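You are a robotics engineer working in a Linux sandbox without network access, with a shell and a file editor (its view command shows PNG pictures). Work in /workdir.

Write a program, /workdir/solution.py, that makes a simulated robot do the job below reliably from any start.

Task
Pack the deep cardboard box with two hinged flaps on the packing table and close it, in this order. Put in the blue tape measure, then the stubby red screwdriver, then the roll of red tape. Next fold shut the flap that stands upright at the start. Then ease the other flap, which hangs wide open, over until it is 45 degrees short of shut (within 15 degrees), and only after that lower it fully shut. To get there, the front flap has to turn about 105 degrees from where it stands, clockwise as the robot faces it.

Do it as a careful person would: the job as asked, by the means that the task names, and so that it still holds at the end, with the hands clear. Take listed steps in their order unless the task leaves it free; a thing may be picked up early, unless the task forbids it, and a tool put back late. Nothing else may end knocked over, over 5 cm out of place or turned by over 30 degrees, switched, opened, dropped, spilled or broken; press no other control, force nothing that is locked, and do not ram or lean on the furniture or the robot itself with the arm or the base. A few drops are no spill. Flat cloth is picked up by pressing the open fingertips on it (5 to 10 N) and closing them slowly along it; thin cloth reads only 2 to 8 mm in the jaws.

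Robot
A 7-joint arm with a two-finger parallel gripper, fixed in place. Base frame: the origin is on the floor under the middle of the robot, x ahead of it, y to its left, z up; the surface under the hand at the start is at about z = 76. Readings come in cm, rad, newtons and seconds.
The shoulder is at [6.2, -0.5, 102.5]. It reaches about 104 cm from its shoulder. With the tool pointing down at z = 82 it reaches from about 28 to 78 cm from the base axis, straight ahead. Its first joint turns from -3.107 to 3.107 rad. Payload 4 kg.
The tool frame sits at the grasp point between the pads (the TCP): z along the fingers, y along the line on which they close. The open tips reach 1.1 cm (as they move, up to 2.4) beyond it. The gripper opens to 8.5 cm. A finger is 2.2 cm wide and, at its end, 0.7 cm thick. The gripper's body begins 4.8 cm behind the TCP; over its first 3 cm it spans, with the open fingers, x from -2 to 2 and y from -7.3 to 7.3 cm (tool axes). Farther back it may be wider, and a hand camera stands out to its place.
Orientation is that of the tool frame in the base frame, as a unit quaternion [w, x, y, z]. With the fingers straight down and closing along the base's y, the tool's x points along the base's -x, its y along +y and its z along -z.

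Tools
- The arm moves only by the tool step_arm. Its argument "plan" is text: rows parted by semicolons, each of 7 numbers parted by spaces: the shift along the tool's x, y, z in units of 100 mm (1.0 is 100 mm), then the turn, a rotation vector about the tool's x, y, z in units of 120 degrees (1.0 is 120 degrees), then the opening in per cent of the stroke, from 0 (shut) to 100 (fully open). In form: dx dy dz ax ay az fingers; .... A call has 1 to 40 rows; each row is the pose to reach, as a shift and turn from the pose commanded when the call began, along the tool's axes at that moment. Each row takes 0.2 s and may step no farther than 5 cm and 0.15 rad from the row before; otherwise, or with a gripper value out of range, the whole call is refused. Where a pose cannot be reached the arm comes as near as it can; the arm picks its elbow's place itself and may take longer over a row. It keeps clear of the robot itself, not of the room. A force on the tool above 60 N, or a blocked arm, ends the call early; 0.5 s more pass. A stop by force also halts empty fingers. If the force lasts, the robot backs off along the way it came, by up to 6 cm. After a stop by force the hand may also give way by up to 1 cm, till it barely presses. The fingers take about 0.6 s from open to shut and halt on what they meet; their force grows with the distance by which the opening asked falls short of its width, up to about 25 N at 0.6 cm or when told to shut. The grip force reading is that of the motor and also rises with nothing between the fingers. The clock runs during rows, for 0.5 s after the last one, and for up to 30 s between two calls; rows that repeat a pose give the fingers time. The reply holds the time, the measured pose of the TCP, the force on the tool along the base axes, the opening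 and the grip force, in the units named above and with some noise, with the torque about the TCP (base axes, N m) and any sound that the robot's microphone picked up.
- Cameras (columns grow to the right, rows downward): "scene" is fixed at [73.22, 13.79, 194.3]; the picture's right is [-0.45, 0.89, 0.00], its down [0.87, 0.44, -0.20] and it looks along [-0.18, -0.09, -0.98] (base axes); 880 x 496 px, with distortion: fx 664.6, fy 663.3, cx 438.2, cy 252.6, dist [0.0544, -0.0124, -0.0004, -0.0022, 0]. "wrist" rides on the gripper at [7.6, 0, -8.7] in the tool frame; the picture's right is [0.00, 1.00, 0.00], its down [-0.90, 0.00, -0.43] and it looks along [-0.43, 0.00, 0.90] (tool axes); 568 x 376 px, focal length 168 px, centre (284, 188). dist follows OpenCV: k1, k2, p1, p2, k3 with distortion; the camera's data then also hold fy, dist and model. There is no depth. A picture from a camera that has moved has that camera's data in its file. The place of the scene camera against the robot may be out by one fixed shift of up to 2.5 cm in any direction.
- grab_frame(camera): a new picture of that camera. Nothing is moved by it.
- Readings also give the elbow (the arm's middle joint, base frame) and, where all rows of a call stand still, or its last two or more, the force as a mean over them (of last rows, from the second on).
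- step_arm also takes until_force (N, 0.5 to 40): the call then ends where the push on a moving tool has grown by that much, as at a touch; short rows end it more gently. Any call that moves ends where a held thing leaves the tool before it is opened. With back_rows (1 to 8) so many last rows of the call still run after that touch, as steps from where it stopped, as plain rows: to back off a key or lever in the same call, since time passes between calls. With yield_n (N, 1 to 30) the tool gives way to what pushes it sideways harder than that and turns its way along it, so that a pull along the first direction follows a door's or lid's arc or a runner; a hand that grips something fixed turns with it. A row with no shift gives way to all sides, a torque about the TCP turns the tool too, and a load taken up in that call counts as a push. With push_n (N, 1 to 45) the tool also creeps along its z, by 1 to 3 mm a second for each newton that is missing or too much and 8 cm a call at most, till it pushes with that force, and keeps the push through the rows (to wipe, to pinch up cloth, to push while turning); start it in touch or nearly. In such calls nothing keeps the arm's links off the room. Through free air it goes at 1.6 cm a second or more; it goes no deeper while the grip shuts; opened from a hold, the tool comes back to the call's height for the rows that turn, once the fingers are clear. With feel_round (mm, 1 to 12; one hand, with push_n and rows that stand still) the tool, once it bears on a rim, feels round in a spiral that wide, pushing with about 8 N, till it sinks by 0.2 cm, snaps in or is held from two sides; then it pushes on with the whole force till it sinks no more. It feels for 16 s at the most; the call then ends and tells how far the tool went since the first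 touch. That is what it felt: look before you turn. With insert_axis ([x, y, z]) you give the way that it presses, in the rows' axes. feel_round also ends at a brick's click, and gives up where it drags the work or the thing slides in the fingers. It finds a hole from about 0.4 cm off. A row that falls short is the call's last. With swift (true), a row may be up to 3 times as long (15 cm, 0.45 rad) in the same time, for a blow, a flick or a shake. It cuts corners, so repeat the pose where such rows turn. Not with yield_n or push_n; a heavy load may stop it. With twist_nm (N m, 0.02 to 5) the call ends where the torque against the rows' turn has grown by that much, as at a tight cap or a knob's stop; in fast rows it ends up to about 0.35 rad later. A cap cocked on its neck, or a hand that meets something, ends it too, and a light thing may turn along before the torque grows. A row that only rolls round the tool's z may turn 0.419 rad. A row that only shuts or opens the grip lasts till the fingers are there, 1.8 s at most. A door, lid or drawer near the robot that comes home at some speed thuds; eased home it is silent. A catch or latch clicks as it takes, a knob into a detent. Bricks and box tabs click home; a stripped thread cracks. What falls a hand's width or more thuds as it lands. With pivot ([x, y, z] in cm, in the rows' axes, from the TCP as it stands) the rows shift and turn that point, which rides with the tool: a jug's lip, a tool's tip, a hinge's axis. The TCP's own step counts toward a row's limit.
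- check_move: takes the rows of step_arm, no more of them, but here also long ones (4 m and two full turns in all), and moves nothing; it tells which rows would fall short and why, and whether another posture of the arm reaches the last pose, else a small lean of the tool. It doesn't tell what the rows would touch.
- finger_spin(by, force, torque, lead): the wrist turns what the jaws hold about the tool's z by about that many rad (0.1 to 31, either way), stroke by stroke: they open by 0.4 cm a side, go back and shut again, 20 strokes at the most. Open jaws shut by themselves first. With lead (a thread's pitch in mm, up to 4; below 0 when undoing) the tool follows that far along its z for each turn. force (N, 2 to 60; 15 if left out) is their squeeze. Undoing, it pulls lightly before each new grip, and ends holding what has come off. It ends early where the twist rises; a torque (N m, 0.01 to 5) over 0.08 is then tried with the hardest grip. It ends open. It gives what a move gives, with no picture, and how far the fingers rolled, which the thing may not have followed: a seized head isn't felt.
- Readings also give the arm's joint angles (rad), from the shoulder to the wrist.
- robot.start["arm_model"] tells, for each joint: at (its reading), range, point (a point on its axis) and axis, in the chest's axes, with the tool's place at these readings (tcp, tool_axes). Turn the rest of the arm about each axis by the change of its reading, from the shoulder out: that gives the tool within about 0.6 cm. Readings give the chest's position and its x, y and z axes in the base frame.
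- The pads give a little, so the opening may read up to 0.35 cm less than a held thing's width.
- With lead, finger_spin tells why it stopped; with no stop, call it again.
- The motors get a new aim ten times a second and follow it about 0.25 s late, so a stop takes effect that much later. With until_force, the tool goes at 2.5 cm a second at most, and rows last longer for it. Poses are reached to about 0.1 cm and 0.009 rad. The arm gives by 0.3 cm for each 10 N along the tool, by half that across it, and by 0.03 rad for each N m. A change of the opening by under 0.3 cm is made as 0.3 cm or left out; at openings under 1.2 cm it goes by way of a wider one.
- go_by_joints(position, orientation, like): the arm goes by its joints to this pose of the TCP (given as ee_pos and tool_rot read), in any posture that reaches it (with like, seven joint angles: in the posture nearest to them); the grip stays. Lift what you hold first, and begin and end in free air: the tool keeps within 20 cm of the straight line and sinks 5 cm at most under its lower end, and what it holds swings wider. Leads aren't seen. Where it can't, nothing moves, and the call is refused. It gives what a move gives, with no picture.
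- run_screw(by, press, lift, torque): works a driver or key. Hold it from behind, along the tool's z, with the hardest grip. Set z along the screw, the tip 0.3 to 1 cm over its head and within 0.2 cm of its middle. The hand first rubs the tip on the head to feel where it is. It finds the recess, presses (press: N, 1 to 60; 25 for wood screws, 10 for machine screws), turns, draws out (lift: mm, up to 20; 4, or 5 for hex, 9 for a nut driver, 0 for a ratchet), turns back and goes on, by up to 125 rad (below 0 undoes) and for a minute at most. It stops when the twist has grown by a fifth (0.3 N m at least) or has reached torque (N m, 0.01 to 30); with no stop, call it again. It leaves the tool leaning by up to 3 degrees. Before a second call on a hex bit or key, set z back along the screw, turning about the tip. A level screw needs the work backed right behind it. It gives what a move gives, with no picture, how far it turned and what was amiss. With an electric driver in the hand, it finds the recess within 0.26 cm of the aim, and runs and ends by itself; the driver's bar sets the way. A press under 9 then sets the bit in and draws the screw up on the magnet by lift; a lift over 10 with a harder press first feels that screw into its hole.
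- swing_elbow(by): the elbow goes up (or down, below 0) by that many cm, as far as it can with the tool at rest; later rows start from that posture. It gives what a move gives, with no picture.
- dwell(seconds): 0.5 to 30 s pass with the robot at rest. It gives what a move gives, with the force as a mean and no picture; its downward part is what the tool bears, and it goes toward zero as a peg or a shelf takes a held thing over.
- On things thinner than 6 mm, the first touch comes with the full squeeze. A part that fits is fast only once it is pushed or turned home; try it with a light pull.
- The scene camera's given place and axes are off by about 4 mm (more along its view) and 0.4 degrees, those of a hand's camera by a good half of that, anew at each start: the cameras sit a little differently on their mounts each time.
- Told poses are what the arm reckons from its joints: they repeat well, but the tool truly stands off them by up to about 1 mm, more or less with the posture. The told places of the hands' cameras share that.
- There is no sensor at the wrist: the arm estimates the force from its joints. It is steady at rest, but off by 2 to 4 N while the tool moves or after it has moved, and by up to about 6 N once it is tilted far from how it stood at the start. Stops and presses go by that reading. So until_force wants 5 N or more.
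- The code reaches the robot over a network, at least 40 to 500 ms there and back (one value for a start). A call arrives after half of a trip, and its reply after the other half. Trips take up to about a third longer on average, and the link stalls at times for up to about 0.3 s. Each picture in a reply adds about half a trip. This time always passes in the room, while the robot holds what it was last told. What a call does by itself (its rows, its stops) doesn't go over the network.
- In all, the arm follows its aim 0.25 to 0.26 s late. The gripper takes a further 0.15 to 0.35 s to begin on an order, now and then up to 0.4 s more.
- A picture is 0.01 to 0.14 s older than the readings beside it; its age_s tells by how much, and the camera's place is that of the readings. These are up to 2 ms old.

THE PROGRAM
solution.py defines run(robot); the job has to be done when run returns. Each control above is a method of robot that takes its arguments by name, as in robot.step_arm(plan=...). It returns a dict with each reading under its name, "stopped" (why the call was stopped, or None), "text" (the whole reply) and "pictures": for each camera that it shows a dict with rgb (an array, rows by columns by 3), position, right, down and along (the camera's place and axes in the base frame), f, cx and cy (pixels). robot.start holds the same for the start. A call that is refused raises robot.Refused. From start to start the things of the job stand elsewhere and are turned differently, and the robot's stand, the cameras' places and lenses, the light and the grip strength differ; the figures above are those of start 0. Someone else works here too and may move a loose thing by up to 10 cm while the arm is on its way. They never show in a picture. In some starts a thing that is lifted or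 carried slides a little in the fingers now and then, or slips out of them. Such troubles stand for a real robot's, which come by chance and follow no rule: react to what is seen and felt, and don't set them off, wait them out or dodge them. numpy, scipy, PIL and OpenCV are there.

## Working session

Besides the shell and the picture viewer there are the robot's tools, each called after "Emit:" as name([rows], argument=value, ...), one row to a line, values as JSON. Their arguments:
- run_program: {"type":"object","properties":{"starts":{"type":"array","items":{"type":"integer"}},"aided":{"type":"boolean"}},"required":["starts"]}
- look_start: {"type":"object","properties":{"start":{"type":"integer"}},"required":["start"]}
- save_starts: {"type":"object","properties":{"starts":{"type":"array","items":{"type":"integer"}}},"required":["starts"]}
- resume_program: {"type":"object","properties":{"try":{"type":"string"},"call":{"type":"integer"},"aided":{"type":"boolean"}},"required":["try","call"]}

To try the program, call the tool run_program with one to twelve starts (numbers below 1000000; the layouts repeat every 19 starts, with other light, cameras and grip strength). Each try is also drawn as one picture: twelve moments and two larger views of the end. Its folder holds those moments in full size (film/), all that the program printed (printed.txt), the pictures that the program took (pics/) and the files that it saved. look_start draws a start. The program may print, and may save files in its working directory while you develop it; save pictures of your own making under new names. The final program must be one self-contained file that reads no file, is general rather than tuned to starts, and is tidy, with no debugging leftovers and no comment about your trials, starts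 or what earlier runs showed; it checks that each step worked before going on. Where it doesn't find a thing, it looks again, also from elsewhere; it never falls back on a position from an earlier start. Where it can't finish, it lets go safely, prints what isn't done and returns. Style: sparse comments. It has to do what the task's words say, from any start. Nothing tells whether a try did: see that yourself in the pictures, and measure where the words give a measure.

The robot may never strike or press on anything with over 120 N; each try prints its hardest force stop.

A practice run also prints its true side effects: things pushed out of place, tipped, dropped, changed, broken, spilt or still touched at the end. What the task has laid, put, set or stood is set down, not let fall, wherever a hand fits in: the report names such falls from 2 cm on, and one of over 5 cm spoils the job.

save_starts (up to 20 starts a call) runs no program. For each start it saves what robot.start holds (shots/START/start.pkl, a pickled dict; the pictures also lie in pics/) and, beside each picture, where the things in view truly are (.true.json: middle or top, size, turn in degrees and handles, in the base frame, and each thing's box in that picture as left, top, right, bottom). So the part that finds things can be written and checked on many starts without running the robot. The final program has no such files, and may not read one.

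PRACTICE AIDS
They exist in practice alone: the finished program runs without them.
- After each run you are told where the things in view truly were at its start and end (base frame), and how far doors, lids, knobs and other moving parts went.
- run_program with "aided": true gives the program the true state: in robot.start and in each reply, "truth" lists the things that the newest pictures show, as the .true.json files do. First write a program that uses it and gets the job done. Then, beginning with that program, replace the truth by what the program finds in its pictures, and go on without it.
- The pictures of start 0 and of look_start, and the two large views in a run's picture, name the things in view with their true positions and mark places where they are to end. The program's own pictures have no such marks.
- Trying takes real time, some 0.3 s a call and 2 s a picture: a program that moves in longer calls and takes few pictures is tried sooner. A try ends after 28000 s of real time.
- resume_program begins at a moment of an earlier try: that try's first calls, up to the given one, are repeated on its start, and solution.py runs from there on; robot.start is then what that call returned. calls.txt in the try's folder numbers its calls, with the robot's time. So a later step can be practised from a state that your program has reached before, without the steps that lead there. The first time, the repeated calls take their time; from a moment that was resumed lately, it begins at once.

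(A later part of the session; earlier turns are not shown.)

View /workdir/runs/011_start1/film.png

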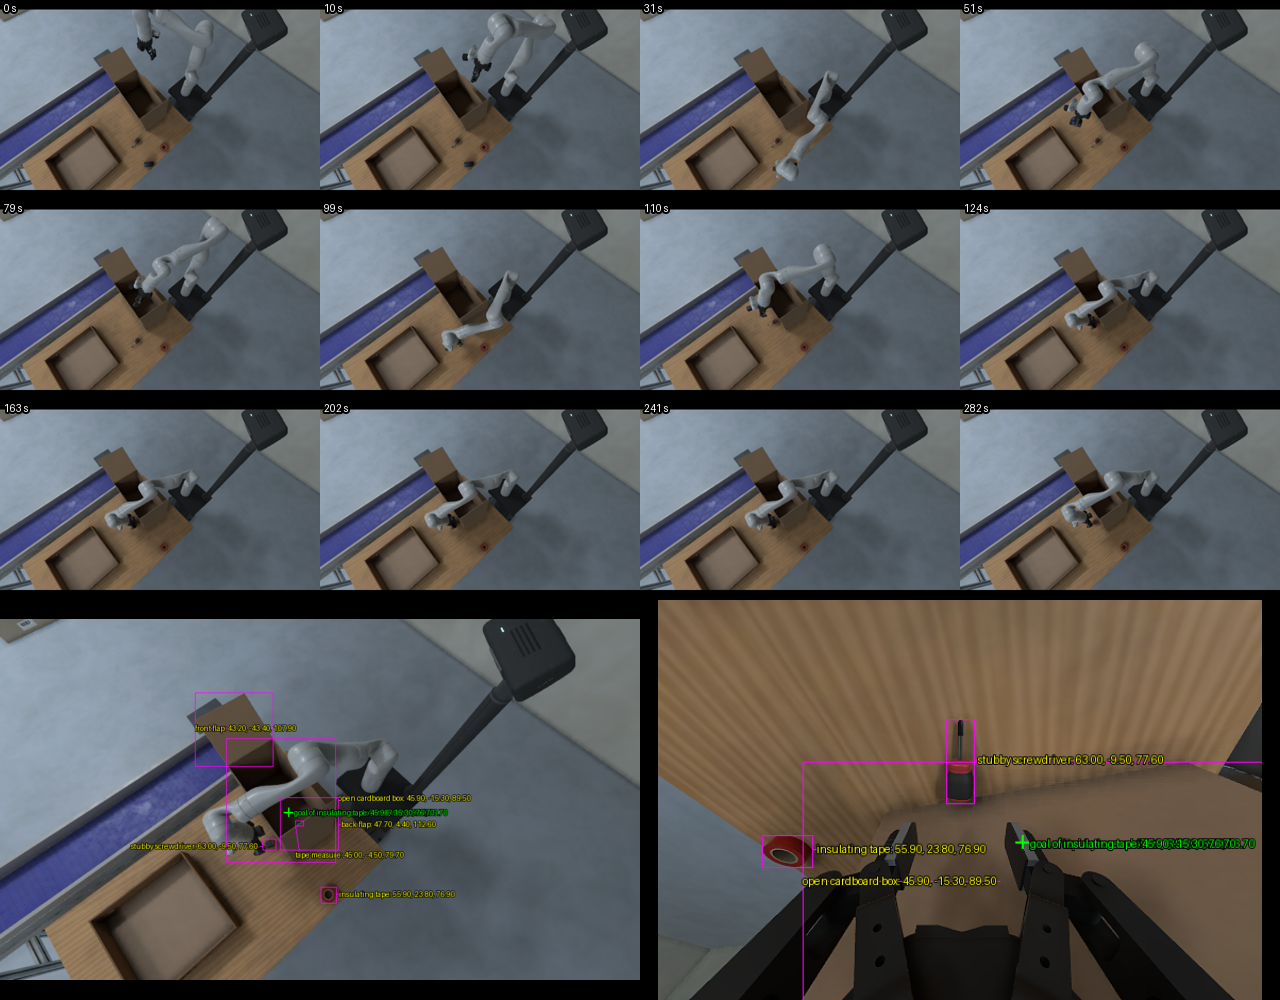

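```bash
cd /workdir/dev; wc -l src/*.py; cat src/p0_head.py src/p1_arm.py src/p2_plan.py
```

```text
   58 src/p0_head.py
  316 src/p1_arm.py
  217 src/p2_plan.py
  325 src/p3_see.py
  104 src/p4_move.py
  217 src/p5_job.py
 1237 total
"""Pack three things into a deep two-flap box, then fold its flaps shut. Units: cm, rad, N."""
from collections import namedtuple
from contextlib import suppress
from dataclasses import dataclass, replace
from functools import cached_property, partial

import cv2
import numpy as np
from scipy.sparse.csgraph import dijkstra
from scipy.spatial.transform import Rotation

UP = np.array([0.0, 0.0, 1.0])
TABLE = 76.0
RIM = TABLE + 27.0
BOX_HALF = np.array([20.0, 10.45])
TRAY_HALF = np.array([18.5, 18.5, 4.7])
WALL = 0.4
HINGE = 19.8
FLAP_LENGTH = 19.1
BACK, FRONT = -1, 1
FULL_OPEN = 8.5
CAMERA_AT = np.array([7.6, 0.0, -8.7])
CAMERA_ALONG = np.array([-0.43, 0.0, 0.903])


class Trouble(Exception):
    """A step of the job could not be done."""


def unit(v):
    return v / np.maximum(np.linalg.norm(v, axis=-1, keepdims=True), 1e-9)


def skew(v):
    return np.cross(np.eye(3), v[..., None, :])


def heading(angle):
    return np.array([np.cos(angle), np.sin(angle), 0.0])


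def level_axes(yaw):
    return np.column_stack([heading(yaw), heading(yaw + np.pi / 2), UP])


def beyond(value, low, high):
    return value - np.clip(value, low, high)


def columns(*parts):
    return np.stack(np.broadcast_arrays(*parts), -1)


def tool_pose(reply):
    w, x, y, z = reply["tool_rot"]
    return np.array(reply["ee_pos"], float), Rotation.from_quat([x, y, z, w]).as_matrix()


# ---------------------------------------------------------------- the arm and the room

# A block in the room; the parts of the robot named in `spare` are allowed to touch it.
Solid = namedtuple("Solid", "centre axes half spare", defaults=[()])
Posture = namedtuple("Posture", "turns points axes tcp tool")
UPPER_ARM, HAND, FINGER, TIP, LOAD = range(5)
STAND = [Solid(np.array([0.0, 5.0, 37.0]), np.eye(3), np.array([17.0, 19.0, 37.5])),
         Solid(np.array([6.0, 0.0, 91.0]), np.eye(3), np.array([5.0, 6.0, 16.0]), (UPPER_ARM,)),
         Solid(np.array([-8.0, 18.0, 125.0]), np.eye(3), np.array([4.0, 4.0, 55.0])),
         Solid(np.array([-6.0, 18.0, 170.0]), np.eye(3), np.array([10.0, 10.0, 12.0]))]


def tip_depth(opening):
    """How far the fingertips reach beyond the TCP."""
    return np.sqrt(5.7 ** 2 - (opening / 2 - 0.5) ** 2) - 3.2


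def hand_balls(opening):
    """Balls (x, y, z, radius, part) that cover the gripper, in the tool frame."""
    balls = [(0, 0, z, 3.8, HAND) for z in (-20, -18, -16, -14, -12.5)]
    balls += [(0, y, -7.0, 2.2, HAND) for y in (-1.8, 1.8)]
    balls += [(-4.2, y, z, 1.5, HAND) for y in (-0.8, 0.8) for z in (-11.2, -9.3)]
    balls += [(6.4, y, -15.0, 1.5, HAND) for y in (-3.4, -1.1, 1.1, 3.4)]
    balls += [(4.4, y, -15.0, 1.5, HAND) for y in (-3.0, 3.0)]
    balls += [(8.2, 0, -10.0, 2.1, HAND), (5.2, 0, -11.0, 1.0, HAND)]
    tip = tip_depth(opening)
    swing = 0.61 - np.arcsin((opening / 2 - 0.5) / 5.7)
    knuckle = np.array([2.8 + 3.15 * np.cos(swing), -8.7 + 3.15 * np.sin(swing)])
    joint = np.array([opening / 2 + 2.3, tip - 5.1])
    inner = np.array([opening / 2 + 1.1, tip - 5.0])
    for side in (-1, 1):
        for y, z in (knuckle, (knuckle + joint) / 2, joint, inner, (inner + [1.3, -8.0]) / 2):
            balls += [(x, side * y, z, 1.05, HAND) for x in (-0.95, 0.95)]
        y = side * (opening / 2 + 0.35)
        balls += [(0, y + side * 0.3, tip - 3.8, 1.3, FINGER)]
        balls += [(x, y, tip - back, 0.6, TIP) for x in (-0.6, 0.6) for back in (0.55, 2.0)]
    return balls


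class Arm:
    """Kinematics, a ball model of the links, and planning among solids."""

    def __init__(self, start):
        model = start["arm_model"]
        chest, origin = np.array(start["chest axes"]), np.array(start["chest position"])
        self.at = np.array(model["at"])
        self.axis = unit(np.array(model["axis"]) @ chest)
        self.point = np.array(model["point"]) @ chest + origin
        self.tcp = np.array(model["tcp"]) @ chest + origin
        self.tool = Rotation.from_matrix((np.array(model["tool_axes"]) @ chest).T).as_matrix()
        self.low, self.high = np.array(model["range"]).T + np.array([[0.07], [-0.07]])
        self.cross = skew(self.axis)
        self.random = np.random.default_rng(0)
        self.set_hand(FULL_OPEN)

    def set_hand(self, opening, load=()):
        """Rebuild the ball model for this opening and these balls of a held thing."""
        p, a = self.point, self.axis
        rows = [(2, p[1] + t * (p[3] - p[1]), 5.4, UPPER_ARM) for t in np.linspace(0.25, 0.9, 6)]
        rows += [(3, p[3] + s * a[3], 4.9, UPPER_ARM) for s in (-2.2, 2.2)]
        rows += [(3, p[3] + t * (p[4] - p[3]), r, HAND) for t, r in
                 ((0.2, 5.6), (0.37, 4.9), (0.54, 4.3), (0.7, 3.9), (0.85, 3.7), (1.0, 3.7))]
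        for link, way in ((4, unit(p[4] - p[5])), (5, unit(p[6] - p[5]))):
            rows += [(link, p[5] + 8.0 * way, 3.7, HAND)]
            rows += [(link, p[5] + far * way + side * wide * a[5], 3.7, HAND)
                     for far, wide in ((5.5, 0.7), (2.8, 1.3)) for side in (-1, 1)]
        rows += [(5, p[5] + s * a[5], 3.7, HAND) for s in (-1.6, 1.6)]
        for *xyz, radius, part in hand_balls(opening) + [(*ball, LOAD) for ball in load]:
            rows.append((6, self.tcp + self.tool @ xyz, radius, part))
        self.link, centres, self.radius, self.part = (np.array(c) for c in zip(*rows))
        self.offsets = [centres[self.link == i] - p[i] for i in range(7)]

    def posture(self, q):
        turn, point = np.eye(3), np.broadcast_to(self.point[0], q.shape[:-1] + (3,))
        ends = np.vstack([self.point[1:], self.tcp])
        turns, points = [], []
        for i, k in enumerate(self.cross):
            angle = (q[..., i] - self.at[i])[..., None, None]
            turn = turn @ (np.eye(3) + np.sin(angle) * k + (1 - np.cos(angle)) * (k @ k))
            turns.append(turn)
            points.append(point)
            point = point + turn @ (ends[i] - self.point[i])
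        axes = np.stack([t @ a for t, a in zip(turns, self.axis)], -2)
        return Posture(turns, np.stack(points, -2), axes, point, turn @ self.tool)

    def balls(self, posture):
        return np.concatenate([posture.points[..., i, None, :] + self.offsets[i] @ turn.swapaxes(-1, -2)
                               for i, turn in enumerate(posture.turns)], -2)

    def gaps(self, balls, solids, with_way=False):
        """Each ball's distance to the nearest solid, and the way in which it grows."""
        gap, way = np.full(balls.shape[:-1], 99.0), np.zeros(balls.shape)
        for solid in solids:
            local = (balls - solid.centre[..., None, :]) @ solid.axes
            excess = np.abs(local) - solid.half
            out = np.maximum(excess, 0)
            most = np.maximum(np.maximum(excess[..., 0], excess[..., 1]), excess[..., 2])
            far = np.sqrt(np.einsum("...i,...i", out, out)) + np.minimum(most, 0) - self.radius
            for part in solid.spare:
                far[..., self.part == part] = 99.0
            nearer = far < gap
            gap = np.where(nearer, far, gap)
            if with_way:
                out = (out + 1e-6 * (excess == most[..., None])) * np.sign(local)
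                way = np.where(nearer[..., None], out @ solid.axes.swapaxes(-1, -2), way)
        return (gap, unit(way)) if with_way else gap

    def clearance(self, q, solids):
        return self.gaps(self.balls(self.posture(q)), solids).min(-1)

    @staticmethod
    def jacobian(posture):
        return np.concatenate([np.cross(posture.axes, posture.tcp[..., None, :] - posture.points), posture.axes], -1)

    def follow(self, q, poses):
        """The joint angles that the arm itself takes along these tool poses: least joint motion."""
        scale, path = np.array([0.01] * 3 + [1.0] * 3), []
        for tcp, tool in poses:
            for _ in range(6):
                now = self.posture(q)
                miss = np.r_[tcp - now.tcp, Rotation.from_matrix(tool @ now.tool.T).as_rotvec()] * scale
                jac = self.jacobian(now) * scale
                q = np.clip(q + jac @ np.linalg.solve(jac.T @ jac + 1e-4 * np.eye(6), miss),
                            self.low - 0.06, self.high + 0.06)
            path.append(q)

    def knot_terms(self, q, now, task, solids, margin):
        """Residuals and their derivatives at each knot: the task, nearness to solids, joint comfort."""
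        jac, tiny = self.jacobian(now), 1e-4
        miss = task(now.tcp, now.tool)
        nudged = task(now.tcp + tiny * np.moveaxis(jac[..., :3], -2, 0),
                      now.tool + tiny * skew(np.moveaxis(now.axes, -2, 0)) @ now.tool)
        terms = [(miss, np.moveaxis(nudged - miss, 0, -1) / tiny)]
        if solids:
            balls = self.balls(now)
            gap, way = self.gaps(balls, solids, with_way=True)
            near = np.maximum(1 - gap / margin, 0)
            slope = (np.cross(balls, way) @ now.axes.swapaxes(-1, -2)
                     - way @ np.cross(now.axes, now.points).swapaxes(-1, -2))
            slope *= np.arange(7) <= self.link[:, None]
            bent = np.minimum(near, 1.5)
            terms.append((3 * bent * (2 * near - bent), -6 / margin * bent[..., None] * slope))
        over = beyond(q, self.low + 0.2, self.high - 0.12)
        ease = np.array([0, 0, 0.2, 0, 0.1, 0, 0.03])
        terms += [(6 * over, 6 * (over != 0)[..., None] * np.eye(7)),
                  (ease * q, np.broadcast_to(np.diag(ease), q.shape + (7,)))]
        return np.concatenate([t[0] for t in terms], -1), np.concatenate([t[1] for t in terms], -2)

    def linearise(self, q, task, solids, margin, natural):
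        count, knots = q.shape[:2]
        now = self.posture(q)
        miss, slope = self.knot_terms(q, now, task, solids, margin)
        cost = (miss ** 2).sum((1, 2))
        grad = np.einsum("bnm,bnmj->bnj", miss, slope)
        hess = np.zeros((count, knots, knots, 7, 7))
        k = np.arange(knots)
        hess[:, k, k] = slope.swapaxes(-1, -2) @ slope
        if knots > 1:
            weight = np.broadcast_to(6.0 * np.eye(7), (count, knots - 1, 7, 7))
            if natural:  # step_arm adds no motion along the null space of the Jacobian
                jac = self.jacobian(self.posture((q[:, 1:] + q[:, :-1]) / 2))
                null = np.linalg.svd(jac)[0][..., -1]
                weight = weight + 2000 * null[..., :, None] * null[..., None, :]
            step = np.diff(q, axis=1)
            pull = (weight @ step[..., None])[..., 0]
            cost += (pull * step).sum((1, 2))
            grad[:, 1:] += pull
            grad[:, :-1] -= pull
            hess[:, k[1:], k[1:]] += weight
            hess[:, k[:-1], k[:-1]] += weight
            hess[:, k[1:], k[:-1]] -= weight
            hess[:, k[:-1], k[1:]] -= weight
        return cost, grad.reshape(count, -1), hess.swapaxes(2, 3).reshape(count, 7 * knots, -1)

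    def optimise(self, q, task, solids, margin=3.0, rounds=20, natural=True, pinned=()):
        """Improve a batch of joint paths (paths, knots, 7) by damped least squares."""
        q = q.copy()
        hold = np.zeros(q.shape[1:])
        hold[list(pinned)] = 1e12
        cost, grad, hess = self.linearise(q, task, solids, margin, natural)
        damping = np.full(len(q), 10.0)
        for _ in range(rounds):
            stiff = hess + damping[:, None, None] * np.eye(hold.size) + np.diag(hold.ravel())
            step = np.linalg.solve(stiff, -grad[..., None]).reshape(q.shape)
            step *= np.minimum(1, 0.5 / (np.abs(step).max((1, 2), keepdims=True) + 1e-9))
            trial = np.clip(q + step, np.minimum(self.low, q), np.maximum(self.high, q))
            new = self.linearise(trial, task, solids, margin, natural)
            better = new[0] < cost
            for old, value in zip((q, cost, grad, hess), (trial, *new)):
                old[better] = value[better]
            damping = np.where(better, damping / 4, damping * 6)
        return q, cost

    def postures_for(self, task, solids, near, keep, margin=3.0, seeds=40):
        """A few unlike postures that meet a task close to the point `near`, best first."""
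        q = self.random.normal([0, 0.6, 0, 1.2, 0, 1.0, 0], [0.4, 0.3, 0.4, 0.4, 0.7, 0.6, 0], (seeds, 1, 7))
        q[..., 0] += np.arctan2(near[1], near[0] - self.point[0, 0])
        q[:, 0, 6] = np.linspace(-2.8, 2.8, seeds)
        q, _ = self.optimise(np.clip(q, self.low, self.high), task, [], rounds=12)
        q, cost = self.optimise(q, task, solids, margin, rounds=25)
        picks = []
        for i in np.argsort(cost):
            if len(picks) < keep and all(np.abs(q[i] - q[j]).max() > 0.5 for j in picks):
                picks.append(i)
        return q[picks]

    def grow(self, q, knots, stage, margin=3.0):
        """Draw single postures out into paths; stage(s) gives the task and solids, s of the way out."""
        q = np.repeat(q, knots, axis=1)
        for share in np.linspace(0, 1, 8)[1:-1]:
            q, _ = self.optimise(q, *stage(share), margin, rounds=5)
        return self.optimise(q, *stage(1.0), margin, rounds=25)

    def route(self, start, goal, solids, margin=3.0):
        """Joint waypoints from start to goal that keep clear of the solids, or None."""
        ends = np.array([start, goal])
        end_gaps = self.clearance(ends, solids)

        def clear(a, b):
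            q = np.linspace(a, b, int(np.abs(b - a) @ [40, 40, 25, 25, 14, 14, 5]) + 3)
            away = np.linalg.norm(q[:, None] - ends, axis=-1)
            return np.all(self.clearance(q, solids) >= np.minimum(margin, (end_gaps - 0.3 + 4 * away).min(1)))

        if clear(start, goal):
            return ends
        for spread in (0.3, 0.5, 0.8):
            share = np.clip(self.random.uniform(-0.4, 1.4, (500, 1)), 0, 1)
            nodes = start + share * (goal - start) + self.random.normal(
                size=(500, 7)) * self.random.uniform(0.2, 1, (500, 1)) * spread
            nodes = np.clip(nodes, self.low + 0.05, self.high - 0.05)
            nodes = np.vstack([ends, nodes[self.clearance(nodes, solids) > margin + 1][:220]])
            tcp = self.posture(nodes).tcp
            length = (np.linalg.norm((nodes[:, None] - nodes) * [1, 1, 0.7, 0.7, 0.5, 0.5, 0.2], axis=-1)
                      + np.linalg.norm(tcp[:, None] - tcp, axis=-1) / 30) ** 1.3 + 0.1
            known = {}
            while len(known) < 400:
                far, parent = dijkstra(length, indices=1, return_predecessors=True)
                if np.isinf(far[0]):
                    break
                chain = [0]
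                while chain[-1] != 1:
                    chain.append(parent[chain[-1]])
                for a, b in zip(chain, chain[1:]):
                    if (a, b) not in known:
                        known[a, b] = clear(nodes[a], nodes[b])
                    if not known[a, b]:
                        length[a, b] = length[b, a] = np.inf
                        break
                else:
                    return nodes[chain]
        return None


@dataclass(frozen=True)
class Box:
    """The box; its long axis points from the back (upright) flap to the front flap."""
    x: float
    y: float
    yaw: float
    back: float = np.radians(90)
    front: float = np.radians(150)

    @property
    def axes(self):
        return level_axes(self.yaw)

    def place(self, local):
        return np.asarray(local, float) @ self.axes.T + [self.x, self.y, 0]

    def local(self, point):
        return (point - np.array([self.x, self.y, 0])) @ self.axes

    def holds(self, points):
        return (np.abs(self.local(points)[..., :2]) < BOX_HALF).all(-1)

    def angle(self, end):
        return self.front if end == FRONT else self.back

    def with_angle(self, end, angle):
        return replace(self, **{"front" if end == FRONT else "back": angle})

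    def flap_frame(self, end, angle):
        """The hinge's middle, and the axes: out along the flap, along the hinge, off its outer face."""
        cos, sin = np.cos(angle)[..., None], np.sin(angle)[..., None]
        out, side = end * self.axes[:, 0], self.axes[:, 1]
        return self.place([end * HINGE, 0, RIM + 0.1]), columns(sin * UP - cos * out, side, sin * out + cos * UP)

    def flap(self, end, angle=None, spare=()):
        hinge, axes = self.flap_frame(end, self.angle(end) if angle is None else angle)
        return Solid(hinge + axes[..., 0] * FLAP_LENGTH / 2, axes,
                     np.array([FLAP_LENGTH / 2, BOX_HALF[1], WALL / 2]), spare)

    def block(self, spare=()):
        return Solid(self.place([0, 0, (TABLE + RIM) / 2]), self.axes, np.r_[BOX_HALF, (RIM - TABLE) / 2], spare)

    def flaps(self):
        return [self.flap(BACK), self.flap(FRONT)]

    def shell(self):
        return walls_of(self.block()) + self.flaps()


def walls_of(carton):
    walls = []
    for axis in (0, 1):
        half = np.where(np.arange(3) == axis, WALL / 2, carton.half)
        shift = carton.axes[:, axis] * (carton.half[axis] - WALL / 2)
        walls += [Solid(carton.centre + side * shift, carton.axes, half) for side in (-1, 1)]
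    return walls


def table_top(spare=(), raised=0.0):
    return Solid(np.array([0.0, 0.0, TABLE + raised - 20]), np.eye(3), np.array([200.0, 200.0, 20.0]), spare)


# ---------------------------------------------------------------- things and motion plans

RED, DARK, BLUE, METAL, HOLE, AROUND = range(6)


def hoops(axis, sections, centre=(0, 0, 0), count=20):
    """Points on circles round an axis; each section is (place along the axis, radius)."""
    turn = np.arange(count) * 2 * np.pi / count
    points = np.vstack([columns(at, r * np.cos(turn), r * np.sin(turn)) for at, r in sections])
    return np.roll(points, axis, axis=1) + centre


def prism(outline, half_width):
    return np.array([(x, y, z) for x, z in outline for y in (-half_width, half_width)])


def ring_of_balls(axis, radius, size):
    return np.c_[hoops(axis, [(0, radius)], count=8), np.full(8, size)]


@dataclass(frozen=True, eq=False)
class Shape:
    """A thing in one resting pose. The jaws lie along its x and close along its y."""
    half: np.ndarray
    balls: np.ndarray
    looks: list  # convex parts as (colour, points); the first colour is the one to search for
    least_match: float
    width: float
    opening: float
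    tips: float  # height of the fingertips in the grasp
    leans: tuple  # tolerable lean of the hand about y and about x
    grip: float = 0.0  # x of the place to hold
    round: bool = False

    def rolled(self, degrees, **grasp):
        """The same thing, tipped over about its x."""
        turn = Rotation.from_euler("x", degrees, degrees=True).as_matrix().T
        return replace(self, half=np.abs(self.half @ turn), balls=np.c_[self.balls[:, :3] @ turn, self.balls[:, 3]],
                       looks=[(colour, points @ turn) for colour, points in self.looks], **grasp)


MEASURE = Shape(
    np.array([3.6, 1.6, 3.35]), ring_of_balls(1, 1.75, 1.6),
    [(DARK, np.vstack([hoops(1, [(-1.75, 2.65), (-1.4, 3.1), (1.4, 3.1), (1.75, 2.65)], (-0.25, 0, 0.1)),
                       prism([(-3.4, -3.3), (3.3, -3.3), (3.3, 0.5)], 1.25)])),
     (BLUE, prism([(1.45, 3.15), (1.45, 2.8), (2.55, 2.1), (2.55, 2.5)], 0.58)),
     *[(BLUE, hoops(1, [(y, 2.5)], (-0.25, 0, -0.1))) for y in (-1.75, 1.75)]],
    least_match=0.68, width=3.2, opening=6.0, tips=2.6, leans=(0.45, 0.22))
DRIVER = Shape(
    np.array([4.75, 1.8, 1.65]),
    np.array([[-3.1, 0, 0, 1.65], [-1.4, 0, 0, 1.65], [1.5, 0, 0, 0.6], [4.3, 0, 0, 0.45]]),
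    [(RED, hoops(0, [(-4.55, 0.7), (-4.3, 1.35), (-3.55, 1.72)])),
     (DARK, hoops(0, [(-3.55, 1.7), (-2.6, 1.55), (-0.7, 1.1)])),
     (RED, hoops(0, [(-0.7, 1.18), (0.45, 1.18)])),
     (METAL, hoops(0, [(0.45, 0.2), (4.6, 0.15)], count=6))],
    least_match=0.66, width=3.4, opening=6.2, tips=0.35, leans=(0.35, 0.12), grip=-2.3)
ROLL = Shape(
    np.array([3.1, 3.1, 0.95]), ring_of_balls(2, 2.15, 0.95),
    [(RED, hoops(2, [(-0.95, 3.0), (0.95, 3.0)])), *[(HOLE, hoops(2, [(z, 1.9)])) for z in (-0.95, 0.95)]],
    least_match=0.75, width=6.2, opening=8.5, tips=0.25, leans=(0.25, 0.04), round=True)
FLAT_MEASURES = [MEASURE.rolled(turn, least_match=0.74, width=6.5, opening=8.5, tips=0.35, leans=(0.3, 0.06))
                 for turn in (-90, 90)]
STANDING_ROLL = ROLL.rolled(90, least_match=0.83, width=1.9, opening=5.5, tips=2.2, leans=(0.45, 0.22), round=False)

# What to pack, in order: its name, the ways it may lie, and where along the box it goes.
Item = namedtuple("Item", "name shapes slot")
ITEMS = [Item("tape measure", [MEASURE, *FLAT_MEASURES], -11.0),
         Item("screwdriver", [DRIVER], 11.0),
         Item("roll of tape", [ROLL, STANDING_ROLL], 0.0)]


@dataclass(frozen=True, eq=False)
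class Thing:
    shape: Shape
    centre: np.ndarray
    yaw: float

    @property
    def axes(self):
        return level_axes(self.yaw)

    @property
    def grip(self):
        return self.centre + self.shape.grip * self.axes[:, 0]

    def solid(self):
        return Solid(self.centre, self.axes, self.shape.half)

    def lies_like(self, other, far, turn):
        """Whether the same grasp takes both."""
        return (self.shape is other.shape and np.linalg.norm(self.grip - other.grip) < far
                and (self.shape.round or abs(np.sin(self.yaw - other.yaw)) < turn))

    def load(self, tcp, tool):
        """Its balls in the frame of a tool that holds it."""
        balls = self.shape.balls
        return np.c_[(self.centre + balls[:, :3] @ self.axes.T - tcp) @ tool, balls[:, 3]]


def soft_abs(x):
    return np.sqrt(x * x + 0.001)


def best_path(arm, paths, cost, task, solids, least):
    """The cheapest path that meets its task's first three terms and keeps `least` clear, or None."""
    now = arm.posture(paths)
    exact = np.abs(task(now.tcp, now.tool)[..., :3]).max((1, 2)) < 1.5
    gap = arm.clearance(paths, solids).min(1)
    good = exact & (gap >= least)
    return paths[np.argmin(np.where(good, cost, np.inf))] if good.any() else None


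def plan_grasp(arm, thing, solids, start=None):
    """A path from the grasp back out to free air."""
    shape, grip = thing.shape, thing.grip
    floor = thing.centre[2] - shape.half[2]
    solids = solids + [table_top((FINGER, TIP))]
    arm.set_hand(shape.opening)

    def stage(share):
        back = share * np.array([0, 2.5, 5, 8, 11]) if share else np.zeros(1)

        def task(tcp, tool):
            x, y, z = np.moveaxis(tool, -1, 0)
            tips = tcp + (tip_depth(shape.width) + back[:, None]) * z
            sunk = 1.1 * soft_abs(x[..., 2]) + (shape.width / 2 + 0.7) * soft_abs(y[..., 2]) - 0.12
            aside = tips - (grip[2] - floor - shape.tips) * z - grip
            askew = 0 if shape.round else y @ thing.axes[:, 0]
            return columns(8 * aside[..., 0], 8 * aside[..., 1], 8 * (tips[..., 2] - sunk - floor - shape.tips),
                           30 * askew, x[..., 2] / shape.leans[0], y[..., 2] / shape.leans[1],
                           10 * np.maximum(z[..., 2] + 0.6, 0))
        return task, solids

    if start is None:
        start = arm.postures_for(*stage(0), grip, keep=5)
    return best_path(arm, *arm.grow(start, 5, stage), *stage(1), 0.3)


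def plan_set_down(arm, box, shape, load, up, solids, slot):
    """A path from the floor of the box out over its rim, for a load whose `up` is given in the tool frame."""
    solids = solids + box.shell() + [table_top((FINGER, TIP, LOAD))]
    arm.set_hand(shape.width + 1.0, load)
    lowest = np.vstack([load, [(x, y * (shape.width / 2 + 0.7), tip_depth(shape.width), 0)
                               for x in (-1.1, 1.1) for y in (-1, 1)]])
    middle = load[:, :3].mean(0)

    def stage(share):
        rise = share * np.array([0, 2, 4.5, 7, 10, 13, 16, 19, 22, 25, 28, 31]) if share else np.zeros(1)
        first = rise == 0

        def task(tcp, tool):
            heights = tcp[..., 2, None] + tool[..., 2, :] @ lowest[:, :3].T - lowest[:, 3]
            at, lean = box.local(tcp + tool @ middle), tool @ up
            sunk = np.maximum(RIM - tcp[..., 2], 0) / np.maximum(-tool[..., 2, 2], 0.5)
            neck = box.local(tcp - sunk[..., None] * tool[..., 2])
            return columns(6 * (heights.min(-1) - TABLE - WALL - 0.5 - rise),
                           4 * beyond(at[..., 0], -15, 15), 4 * beyond(at[..., 1], -6.5, 6.5),
                           4 * beyond(neck[..., 0], -15, 15), 4 * beyond(neck[..., 1], -5.5, 5.5),
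                           first * 0.25 * (at[..., 0] - slot), first * 5 * lean[..., 0], first * 5 * lean[..., 1],
                           10 * np.maximum(tool[..., 2, 2] + 0.6, 0))
        return task, solids

    paths, _ = arm.grow(arm.postures_for(*stage(0), box.place([slot, 0, 0]), keep=5), 12, stage)
    loose, bottom = stage(1)[0], arm.posture(paths[:, :1]).tcp

    def straight(tcp, tool):
        """The first centimetres run along the fingers, so that they slide off the load without pushing it."""
        aside = np.einsum("...i,...ij->...j", tcp - bottom, tool)[..., :2]
        return np.concatenate([loose(tcp, tool), 4 * aside * (np.arange(12) < 3)[:, None]], -1)

    return best_path(arm, *arm.optimise(paths, straight, solids), loose, solids, 0.3)


def plan_push(arm, box, end, first, last, solids):
    """A path on which the shut fingers push a flap from one angle to another, with two knots to lead in and out.

    The tips press on the outer face; where that is out of reach, the fingers hook over the flap's edge.
    """
    count = int(abs(first - last) / 0.17) + 2
    angles = np.r_[first, first, np.linspace(first, last, count), last, last]
    off = np.r_[2.5, 2, np.zeros(count), 2, 2.5]
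    back = np.r_[5, np.zeros(count + 2), 5]
    middle = (first + last) / 2
    solids = solids + [box.block((FINGER, TIP)), box.flap(-end, spare=(FINGER, TIP)), table_top()]
    arm.set_hand(0)

    def stage(share):
        knots = slice(None) if share else slice(1)
        angle = middle + share * (angles[knots] - middle)
        hinge, axes = box.flap_frame(end, angle)

        def task(tcp, tool):
            tip = tcp + (tip_depth(0) + share * back[knots, None]) * tool[..., 2]
            tip = np.einsum("...ni,nij->...nj", tip - hinge, axes)
            lean = np.einsum("...nij,ni->...nj", tool, axes[..., 2])
            hook = np.clip(lean[..., 2], 0, 0.8)
            flank = (1.1 * soft_abs(lean[..., 0]) + 0.7 * soft_abs(lean[..., 1])) / (1 - hook ** 2)
            return columns(8 * (tip[..., 2] - 2.6 * hook - flank - WALL / 2 - share * off[knots]),
                           8 * (tip[..., 0] - FLAP_LENGTH + 2.6 * np.sqrt(1 - hook ** 2)),
                           4 * beyond(tip[..., 1], -7.0, 7.0), 2.0 * np.maximum(lean[..., 2] + 0.3, 0),
                           20 * np.maximum(lean[..., 2] - 0.65, 0))
        return task, solids + [box.flap(end, angle, (FINGER, TIP))]

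    start = arm.postures_for(*stage(0), box.flap(end, middle).centre, keep=8)
    return best_path(arm, *arm.grow(start, len(angles), stage), *stage(1), 0.5)


def plan_view(arm, target, eye, solids):
    """Postures in which the hand's camera looks at `target` from near `eye`."""
    def task(tcp, tool):
        camera = tcp + tool @ CAMERA_AT
        sight = unit(target - camera) - tool @ unit(np.array([-0.1, 0, 1.0]))
        return np.concatenate([12 * sight, 0.4 * (camera - eye)], -1)

    return arm.postures_for(task, solids, eye, keep=3, margin=7.0, seeds=12)[:, 0]
```

```bash
cd /workdir/dev; cat src/p3_see.py
```

```text
# ---------------------------------------------------------------- seeing

def blocked(eye, points, solids):
    """Which points are hidden from the eye by the solids."""
    hidden = np.zeros(points.shape[:-1], bool)
    for solid in solids:
        start = (eye - solid.centre) @ solid.axes
        ray = (points - eye) @ solid.axes + 1e-9
        a, b = (-solid.half - start) / ray, (solid.half - start) / ray
        enter, leave = np.minimum(a, b).max(-1), np.maximum(a, b).min(-1)
        hidden |= (enter < leave) & (leave > 0) & (enter < 1 - 0.7 / np.linalg.norm(ray, axis=-1))
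    return hidden


def ramp(value, low, high):
    return np.clip((value - low) / (high - low), 0, 1)


def climb(score, start, steps, rounds):
    """Pattern search for the peak of a function that scores a batch of points."""
    best, steps = np.array(start, float), np.array(steps, float)
    moves = np.vstack([np.zeros(len(best)), np.eye(len(best)), -np.eye(len(best))])
    for _ in range(rounds):
        for _ in range(8):
            values = score(best + moves * steps)
            if values.argmax() == 0:
                break
            best += moves[values.argmax()] * steps
        steps /= 2
    return best, values.max()


class View:
    """A picture without lens distortion, with the robot's own body masked out."""

    def __init__(self, picture, arm, q, slack, shift=0.0):
        self.eye = np.array(picture["position"], float) + shift
        self.axes = np.array([picture["right"], picture["down"], picture["along"]], float)
        self.lens = np.array([[picture["f"], 0, picture["cx"] - 0.5],
                              [0, picture.get("fy", picture["f"]), picture["cy"] - 0.5], [0, 0, 1]])
        rgb = np.asarray(picture["rgb"], np.float32)
        self.size = rgb.shape[1::-1]
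        inside = np.ones(rgb.shape[:2], np.float32)
        if picture.get("dist") is not None:
            rgb, inside = (cv2.undistort(a, self.lens, np.array(picture["dist"], float)) for a in (rgb, inside))
        self.log = np.log(cv2.GaussianBlur(rgb, (0, 0), 0.7) + 8)
        coarse = np.stack(np.meshgrid(*(np.arange(1.5, n, 4) for n in self.size)), -1)
        self.rays = self.ray(coarse)
        balls = arm.balls(arm.posture(q)) - self.eye
        far, radius = np.linalg.norm(balls, axis=1), arm.radius + slack
        seen = far > radius + 2.5
        body = (self.rays @ balls[seen].T > np.sqrt(far[seen] ** 2 - radius[seen] ** 2)).any(-1)
        self.free = self.enlarge(~body) * cv2.erode(inside, np.ones((7, 7)), borderValue=0).round()
        self.slopes = {}

    def enlarge(self, coarse):
        return cv2.resize(coarse.astype(np.float32), self.size, interpolation=cv2.INTER_NEAREST)

    def ray(self, pixels):
        return unit(np.concatenate([pixels, np.ones_like(pixels[..., :1])], -1) @ np.linalg.inv(self.lens).T @ self.axes)

    def on_level(self, rays, height):
        return self.eye + rays * ((height - self.eye[2]) / np.minimum(rays[..., 2:], -0.02))

    def project(self, points):
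        p = (points - self.eye) @ (self.lens @ self.axes).T
        return np.where(p[..., 2:] > 1, p[..., :2] / np.maximum(p[..., 2:], 1), -1000)

    @staticmethod
    def sample(image, pixels):
        flat = np.clip(pixels, -1000, 3000).astype(np.float32).reshape(-1, pixels.shape[-2], 2)
        return cv2.remap(image, flat, None, cv2.INTER_LINEAR).reshape(pixels.shape[:-1] + image.shape[2:])

    def shows(self, points, solids=()):
        return (self.sample(self.free, self.project(points)) > 0.99) & ~blocked(self.eye, points, solids)

    def edge_strength(self, points, ways, blur):
        """From 0 to 1, how clear an edge runs through each point along its way."""
        if blur not in self.slopes:
            soft = cv2.GaussianBlur(self.log, (0, 0), blur)
            self.slopes[blur] = [cv2.Sobel(soft, -1, *d) * (blur + 0.7) / 8 for d in ((1, 0), (0, 1))]
        at = self.project(points)
        run = unit(self.project(points + 0.2 * ways) - at)
        dx, dy = (self.sample(slope, at) for slope in self.slopes[blur])
        across = np.linalg.norm(dx * run[..., 1:] - dy * run[..., :1], axis=-1)
        along = np.linalg.norm(dx * run[..., :1] + dy * run[..., 1:], axis=-1)
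        strength = np.maximum(across - 2 * along, 0)
        return strength / (strength + 0.08)

    @cached_property
    def colours(self):
        """How red, dark, blue and other than brown each pixel is, judged against the wood and card in view."""
        red, green, blue = np.moveaxis(self.log, -1, 0)
        hue, warmth = red - 2 * green + blue, red - blue
        brown = (self.free > 0) & (hue < 0.25)
        brown &= warmth > np.percentile(warmth[brown], 88) - 0.25
        hue, warmth, light = (a - np.median(a[brown]) for a in (hue, warmth, green))
        reddish = ramp(hue, 0.12, 0.36) * ramp(warmth, -0.45, -0.25)
        plain = ramp(warmth, -0.14, -0.36) * (1 - reddish)
        return np.dstack([reddish, plain * ramp(light, 0.1, -0.45), ramp(warmth, -0.55, -0.8), plain])

    def brown(self):
        return 1 - self.colours[..., RED] - self.colours[..., METAL]

    def shaded_brown(self):
        brown, red = self.brown(), self.log[..., 0]
        return brown * ramp(np.percentile(red[brown * self.free > 0.5], 75) - red, -0.1, 0.9)


def edge_points(lines):
    """Points along (from, to) lines, and the way of the line at each."""
    points, ways = [], []
    for a, b in np.array(lines, float):
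        count = max(int(np.linalg.norm(b - a) / 1.3), 3)
        points.append(np.linspace(a, b, count + 2)[1:-1])
        ways.append(np.tile(unit(b - a), (count, 1)))
    return np.vstack(points), np.vstack(ways)


def carton_lines(half, top):
    """Rim, corners and foot of an open carton, in its own frame."""
    corners = np.array([(1, 1), (1, -1), (-1, -1), (-1, 1)])
    lines = []
    for a, b in zip(corners, np.roll(corners, 1, 0)):
        lines += [([*a * (half - WALL / 2), top], [*b * (half - WALL / 2), top]),
                  ([*a * half, TABLE], [*b * half, TABLE]), ([*a * half, TABLE], [*a * half, top])]
    return lines


def flap_lines(box, end, angle):
    hinge, axes = box.flap_frame(end, angle)
    a, b, c, d = (hinge + axes @ [r * FLAP_LENGTH, s * BOX_HALF[1], 0] for r, s in ((0, 1), (1, 1), (1, -1), (0, -1)))
    return [(a, b), (b, c), (c, d)]


def fit_edges(views, lines, pose, solids_at, blurs):
    """Move a wire model onto the edges in the views. A pose is x, y, z, yaw; returns it and its mean strength."""
    local, local_ways = edge_points(lines)

    def placed(poses):
        turn = Rotation.from_rotvec(poses[:, 3:] * UP).as_matrix().swapaxes(1, 2)
        return local @ turn + poses[:, None, :3], local_ways @ turn

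    for blur in blurs:
        solids = solids_at(pose)
        shown = [view.shows(placed(np.array([pose]))[0][0], solids) for view in views]

        def score(poses):
            points, ways = placed(poses)
            total = sum(view.edge_strength(points, ways, blur) @ mask for view, mask in zip(views, shown))
            return total / (np.sum(shown) + 25) - (np.abs(poses[:, 2]) > 3.5)

        pose, strength = climb(score, pose, blur * np.array([0.3, 0.3, 0.5, 0.012]), 4)
    return pose, strength


def rim_guesses(view, half, height, fill, count, solids=()):
    """Poses (x, y, 0, yaw) at which a rectangle of this size shows at this height, filled with `fill`."""
    cell, size = 0.6, 360
    long, wide = np.round(half / cell).astype(int)
    clear = view.free * view.enlarge(~blocked(view.eye, view.on_level(view.rays, TABLE), solids))
    layers = np.dstack([cv2.GaussianBlur(view.log, (0, 0), 0.8), clear])
    found = []
    for yaw in np.radians(np.arange(0, 180, 3)):
        axes = level_axes(yaw)
        corner = np.array([45.0, 0, height]) - axes @ [1, 1, 0] * cell * size / 2
        warp = view.lens @ view.axes @ columns(cell * axes[:, 0], cell * axes[:, 1], corner - view.eye)
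        flat, flat_fill = (cv2.warpPerspective(a, warp, (size, size), flags=cv2.INTER_LINEAR | cv2.WARP_INVERSE_MAP)
                            for a in (layers, fill))
        depth = warp[2] @ np.array([*np.meshgrid(np.arange(size), np.arange(size)), np.ones((size, size))]).reshape(3, -1)
        valid = cv2.erode(flat[..., 3], np.ones((3, 3))) * (depth.reshape(size, size) > 5)
        dx, dy = (np.abs(cv2.Sobel(flat[..., :3], -1, *d)) @ np.float32([1, 1, 1]) / 8 for d in ((1, 0), (0, 1)))
        total = 0
        for axis, across, along, reach, span in ((0, dy, dx, wide, (2 * long, 1)), (1, dx, dy, long, (1, 2 * wide))):
            edge = np.maximum(across - 2 * along, 0)
            edge = cv2.dilate(np.float32(valid * edge / (edge + 0.12)), np.ones((3, 3)))
            line = cv2.blur(edge, span) * max(span) / (2 * long)
            total = total + np.roll(line, reach, axis) + np.roll(line, -reach, axis)
        filled = (cv2.blur(np.float32(flat_fill * valid), (2 * long, 2 * wide))
                  / (cv2.blur(np.float32(valid), (2 * long, 2 * wide)) + 0.05))
        total = np.float32(total * filled)
        rows, cols = np.nonzero((total == cv2.dilate(total, np.ones((11, 11)))) & (total > 0.15))
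        found += [(total[r, c], *(corner + axes @ [c, r, 0] * cell)[:2], 0, yaw) for r, c in zip(rows, cols)]
    picks = []
    for _, *pose in sorted(found, reverse=True):
        if all(np.hypot(pose[0] - p[0], pose[1] - p[1]) > 4 or abs(np.sin(pose[3] - p[3])) > 0.15 for p in picks):
            picks.append(pose)
        if len(picks) == count:
            break
    return np.array(picks).reshape(-1, 4)


def fit_box(view, box, blurs=(3.0, 1.5, 0.6)):
    """The box moved onto its edges in a view, and how well it shows there."""
    def at(pose):
        return replace(box, x=pose[0], y=pose[1], yaw=pose[3])

    def solids(pose):
        return [s._replace(centre=s.centre + pose[2] * UP) for s in at(pose).shell()]

    home = at(np.zeros(4))
    lines = carton_lines(BOX_HALF, RIM) + flap_lines(home, BACK, box.back) + flap_lines(home, FRONT, box.front)
    pose, strength = fit_edges([view], lines, [box.x, box.y, 0, box.yaw], solids, blurs)
    grid = columns(*np.meshgrid(*[np.linspace(-0.8, 0.8, 5)] * 2), 0).reshape(-1, 3)
    faces = np.vstack([flap.centre + grid * flap.half @ flap.axes.T for flap in at(pose).flaps()])
    bare = view.sample(view.colours, view.project(faces))[:, DARK] * view.shows(faces)
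    return at(pose), strength * (1 - bare.mean())


def refit_box(view, box):
    """The best fit near a known place."""
    starts = [box.place([along, 0, 0]) for along in (-4, -2, -0.8, 0, 0.8, 2, 4)]
    return max((fit_box(view, replace(box, x=x, y=y)) for x, y, _ in starts), key=lambda fit: fit[1])


def search_box(view, like):
    """The best fit anywhere in a view of a box with the flaps of `like`."""
    fits = [fit_box(view, replace(like, x=x, y=y, yaw=yaw + flip))
            for x, y, _, yaw in rim_guesses(view, BOX_HALF, RIM, view.shaded_brown(), 16) for flip in (0, np.pi)]
    leaders = [like] + [box for box, _ in sorted(fits, key=lambda fit: -fit[1])[:2]]
    return max((refit_box(view, replace(box, yaw=box.yaw + flip)) for box in leaders for flip in (0, np.pi)),
               key=lambda fit: fit[1])


def search_tray(views, box):
    """The walls of the shallow tray, if it is in view."""
    top, half = TABLE + 2 * TRAY_HALF[2], TRAY_HALF[:2]

    def walls(pose):
        return walls_of(Solid(np.r_[pose[:2], top - TRAY_HALF[2]], level_axes(pose[3]), TRAY_HALF))

    fits = [fit_edges(views, carton_lines(half, top), pose, lambda p: walls(p) + box.shell(), (4.0, 2.0, 1.0))
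            for view in views for pose in rim_guesses(view, half, top, 1 - view.colours[..., DARK], 20, box.shell())]
    floor = columns(*np.meshgrid(*[np.linspace(2 - half[0], half[0] - 2, 9)] * 2), 0)
    fits = [(p, strength) for p, strength in fits if not box.holds(floor @ level_axes(p[3]).T + p[:3]).any()]
    pose, strength = max(fits, key=lambda fit: fit[1], default=(None, 0))
    return walls(pose) if strength > 0.4 else []


def flap_angle(views, box, end):
    """The angle at which a flap's outline shows best; where it hardly shows, the angle it was left at."""
    angles, scores = np.radians(np.arange(0, 176, 1.0)), []
    for angle in angles:
        points, ways = edge_points(flap_lines(box, end, angle))
        shown = [view.shows(points, [box.block(), box.flap(-end)]) for view in views]
        total = sum(view.edge_strength(points, ways, 1.0) @ mask for view, mask in zip(views, shown))
        scores.append((total + 3) / (np.sum(shown) + 20))
    return angles[np.argmax(scores + 0.1 * ramp(np.abs(angles - box.angle(end)), 0.4, 0))]


class Patch:
    """An evenly scaled cut-out of a view round a point, to hold drawings of a thing against."""
    SIZE, CELL = 100, 0.2

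    def __init__(self, view, centre, solids):
        along = unit(centre - view.eye)
        right = unit(np.cross(view.axes[1], along))
        self.eye, self.axes = view.eye, np.array([right, np.cross(along, right), along])
        self.focal = np.linalg.norm(centre - view.eye) / self.CELL
        steps = (np.arange(self.SIZE) - self.SIZE / 2) / self.focal
        points = view.on_level(unit(columns(steps, steps[:, None], 1) @ self.axes), centre[2])
        red, dark, blue, plain = np.moveaxis(view.sample(view.colours, view.project(points)), -1, 0)
        self.fits = np.array([red, np.maximum(dark, 0.7 * blue), np.maximum(blue, 0.4 * dark), 0.15 + 0.85 * plain,
                              1 - red - 0.8 * dark, (1 - np.maximum(red, dark)) * (1 - 0.4 * plain)])
        self.shown = view.shows(points, solids)

    def draw(self, thing):
        parts = [(colour, (points @ thing.axes.T + thing.centre - self.eye) @ self.axes.T)
                 for colour, points in thing.shape.looks]
        parts.sort(key=lambda part: -np.linalg.norm(part[1].mean(0)))
        hulls = [cv2.convexHull(np.int32(16 * (self.focal * p[:, :2] / np.maximum(p[:, 2:], 1) + self.SIZE / 2)))
                 for _, p in parts]
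        paint = np.full((self.SIZE, self.SIZE), 255, np.uint8)
        cv2.polylines(paint, hulls, True, AROUND, 9, cv2.LINE_8, 4)
        for (colour, _), hull in zip(parts, hulls):
            cv2.fillConvexPoly(paint, hull, colour, cv2.LINE_8, 4)
        return paint

    def match(self, thing):
        """From 0 to 1, how well all colours agree with the thing's; hidden parts count as doubtful."""
        paint = self.draw(thing)
        rows, cols = np.nonzero(paint < 255)
        colour, shown = paint[rows, cols], self.shown[rows, cols]
        weight = np.where(shown, 1, 0.35)
        agree = np.bincount(colour, weight * np.where(shown, self.fits[colour, rows, cols], 0.45), 6)
        area = np.bincount(colour, weight, 6) + 1e-6
        return np.exp(np.average(np.log(agree / area + 0.02), weights=np.sqrt(area)))


def fit_thing(view, shape, spot, yaws, solids):
    """The best pose of a shape with its grip near a spot, tried from these yaws, and how well it matches."""
    patch = Patch(view, spot, solids)

    def at(pose):
        return Thing(shape, spot + [*pose[:2], 0] - shape.grip * heading(pose[2]), pose[2])

    def score(poses):
        return np.array([patch.match(at(pose)) - (np.hypot(*pose[:2]) > 4) for pose in poses])

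    fits = [climb(score, [0, 0, yaw], [0.8, 0.8, 0.25], 1) for yaw in (yaws[:1] if shape.round else yaws)]
    fits.sort(key=lambda fit: -fit[1])
    if fits[0][1] > 0.4:
        fits = [climb(score, pose, [0.4, 0.4, 0.12], 4) for pose, _ in fits[:2]]
    pose, match = max(fits, key=lambda fit: fit[1])
    return at(pose), match


def colour_spots(view, colour, height, solids, count):
    """Places at this height where a thing-sized blob of a colour lies amid brown."""
    points = columns(*np.meshgrid(np.arange(0, 115, 0.5), np.arange(-80, 80, 0.5)), height)
    shown = np.float32(view.shows(points, solids))
    colours = view.sample(view.colours, view.project(points)) * shown[..., None]
    blob = cv2.GaussianBlur(colours[..., colour], (0, 0), 3.5) - cv2.GaussianBlur(colours[..., colour], (0, 0), 9)
    blob *= cv2.GaussianBlur(shown - colours[..., METAL], (0, 0), 9)
    peaks = (blob == cv2.dilate(blob, np.ones((9, 9)))) & (blob > 0.015)
    return points[peaks][np.argsort(-blob[peaks])[:count]]


def search_thing(view, shapes, solids):
    """The best match of any of these shapes anywhere in a view, or None."""
    fits = [fit_thing(view, shape, spot, np.arange(6) * np.pi / 3, solids) for shape in shapes
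            for spot in colour_spots(view, shape.looks[0][0], TABLE + shape.half[2], solids, 4)]
    return max((fit for fit in fits if fit[1] > fit[0].shape.least_match), key=lambda fit: fit[1], default=[None])[0]
```

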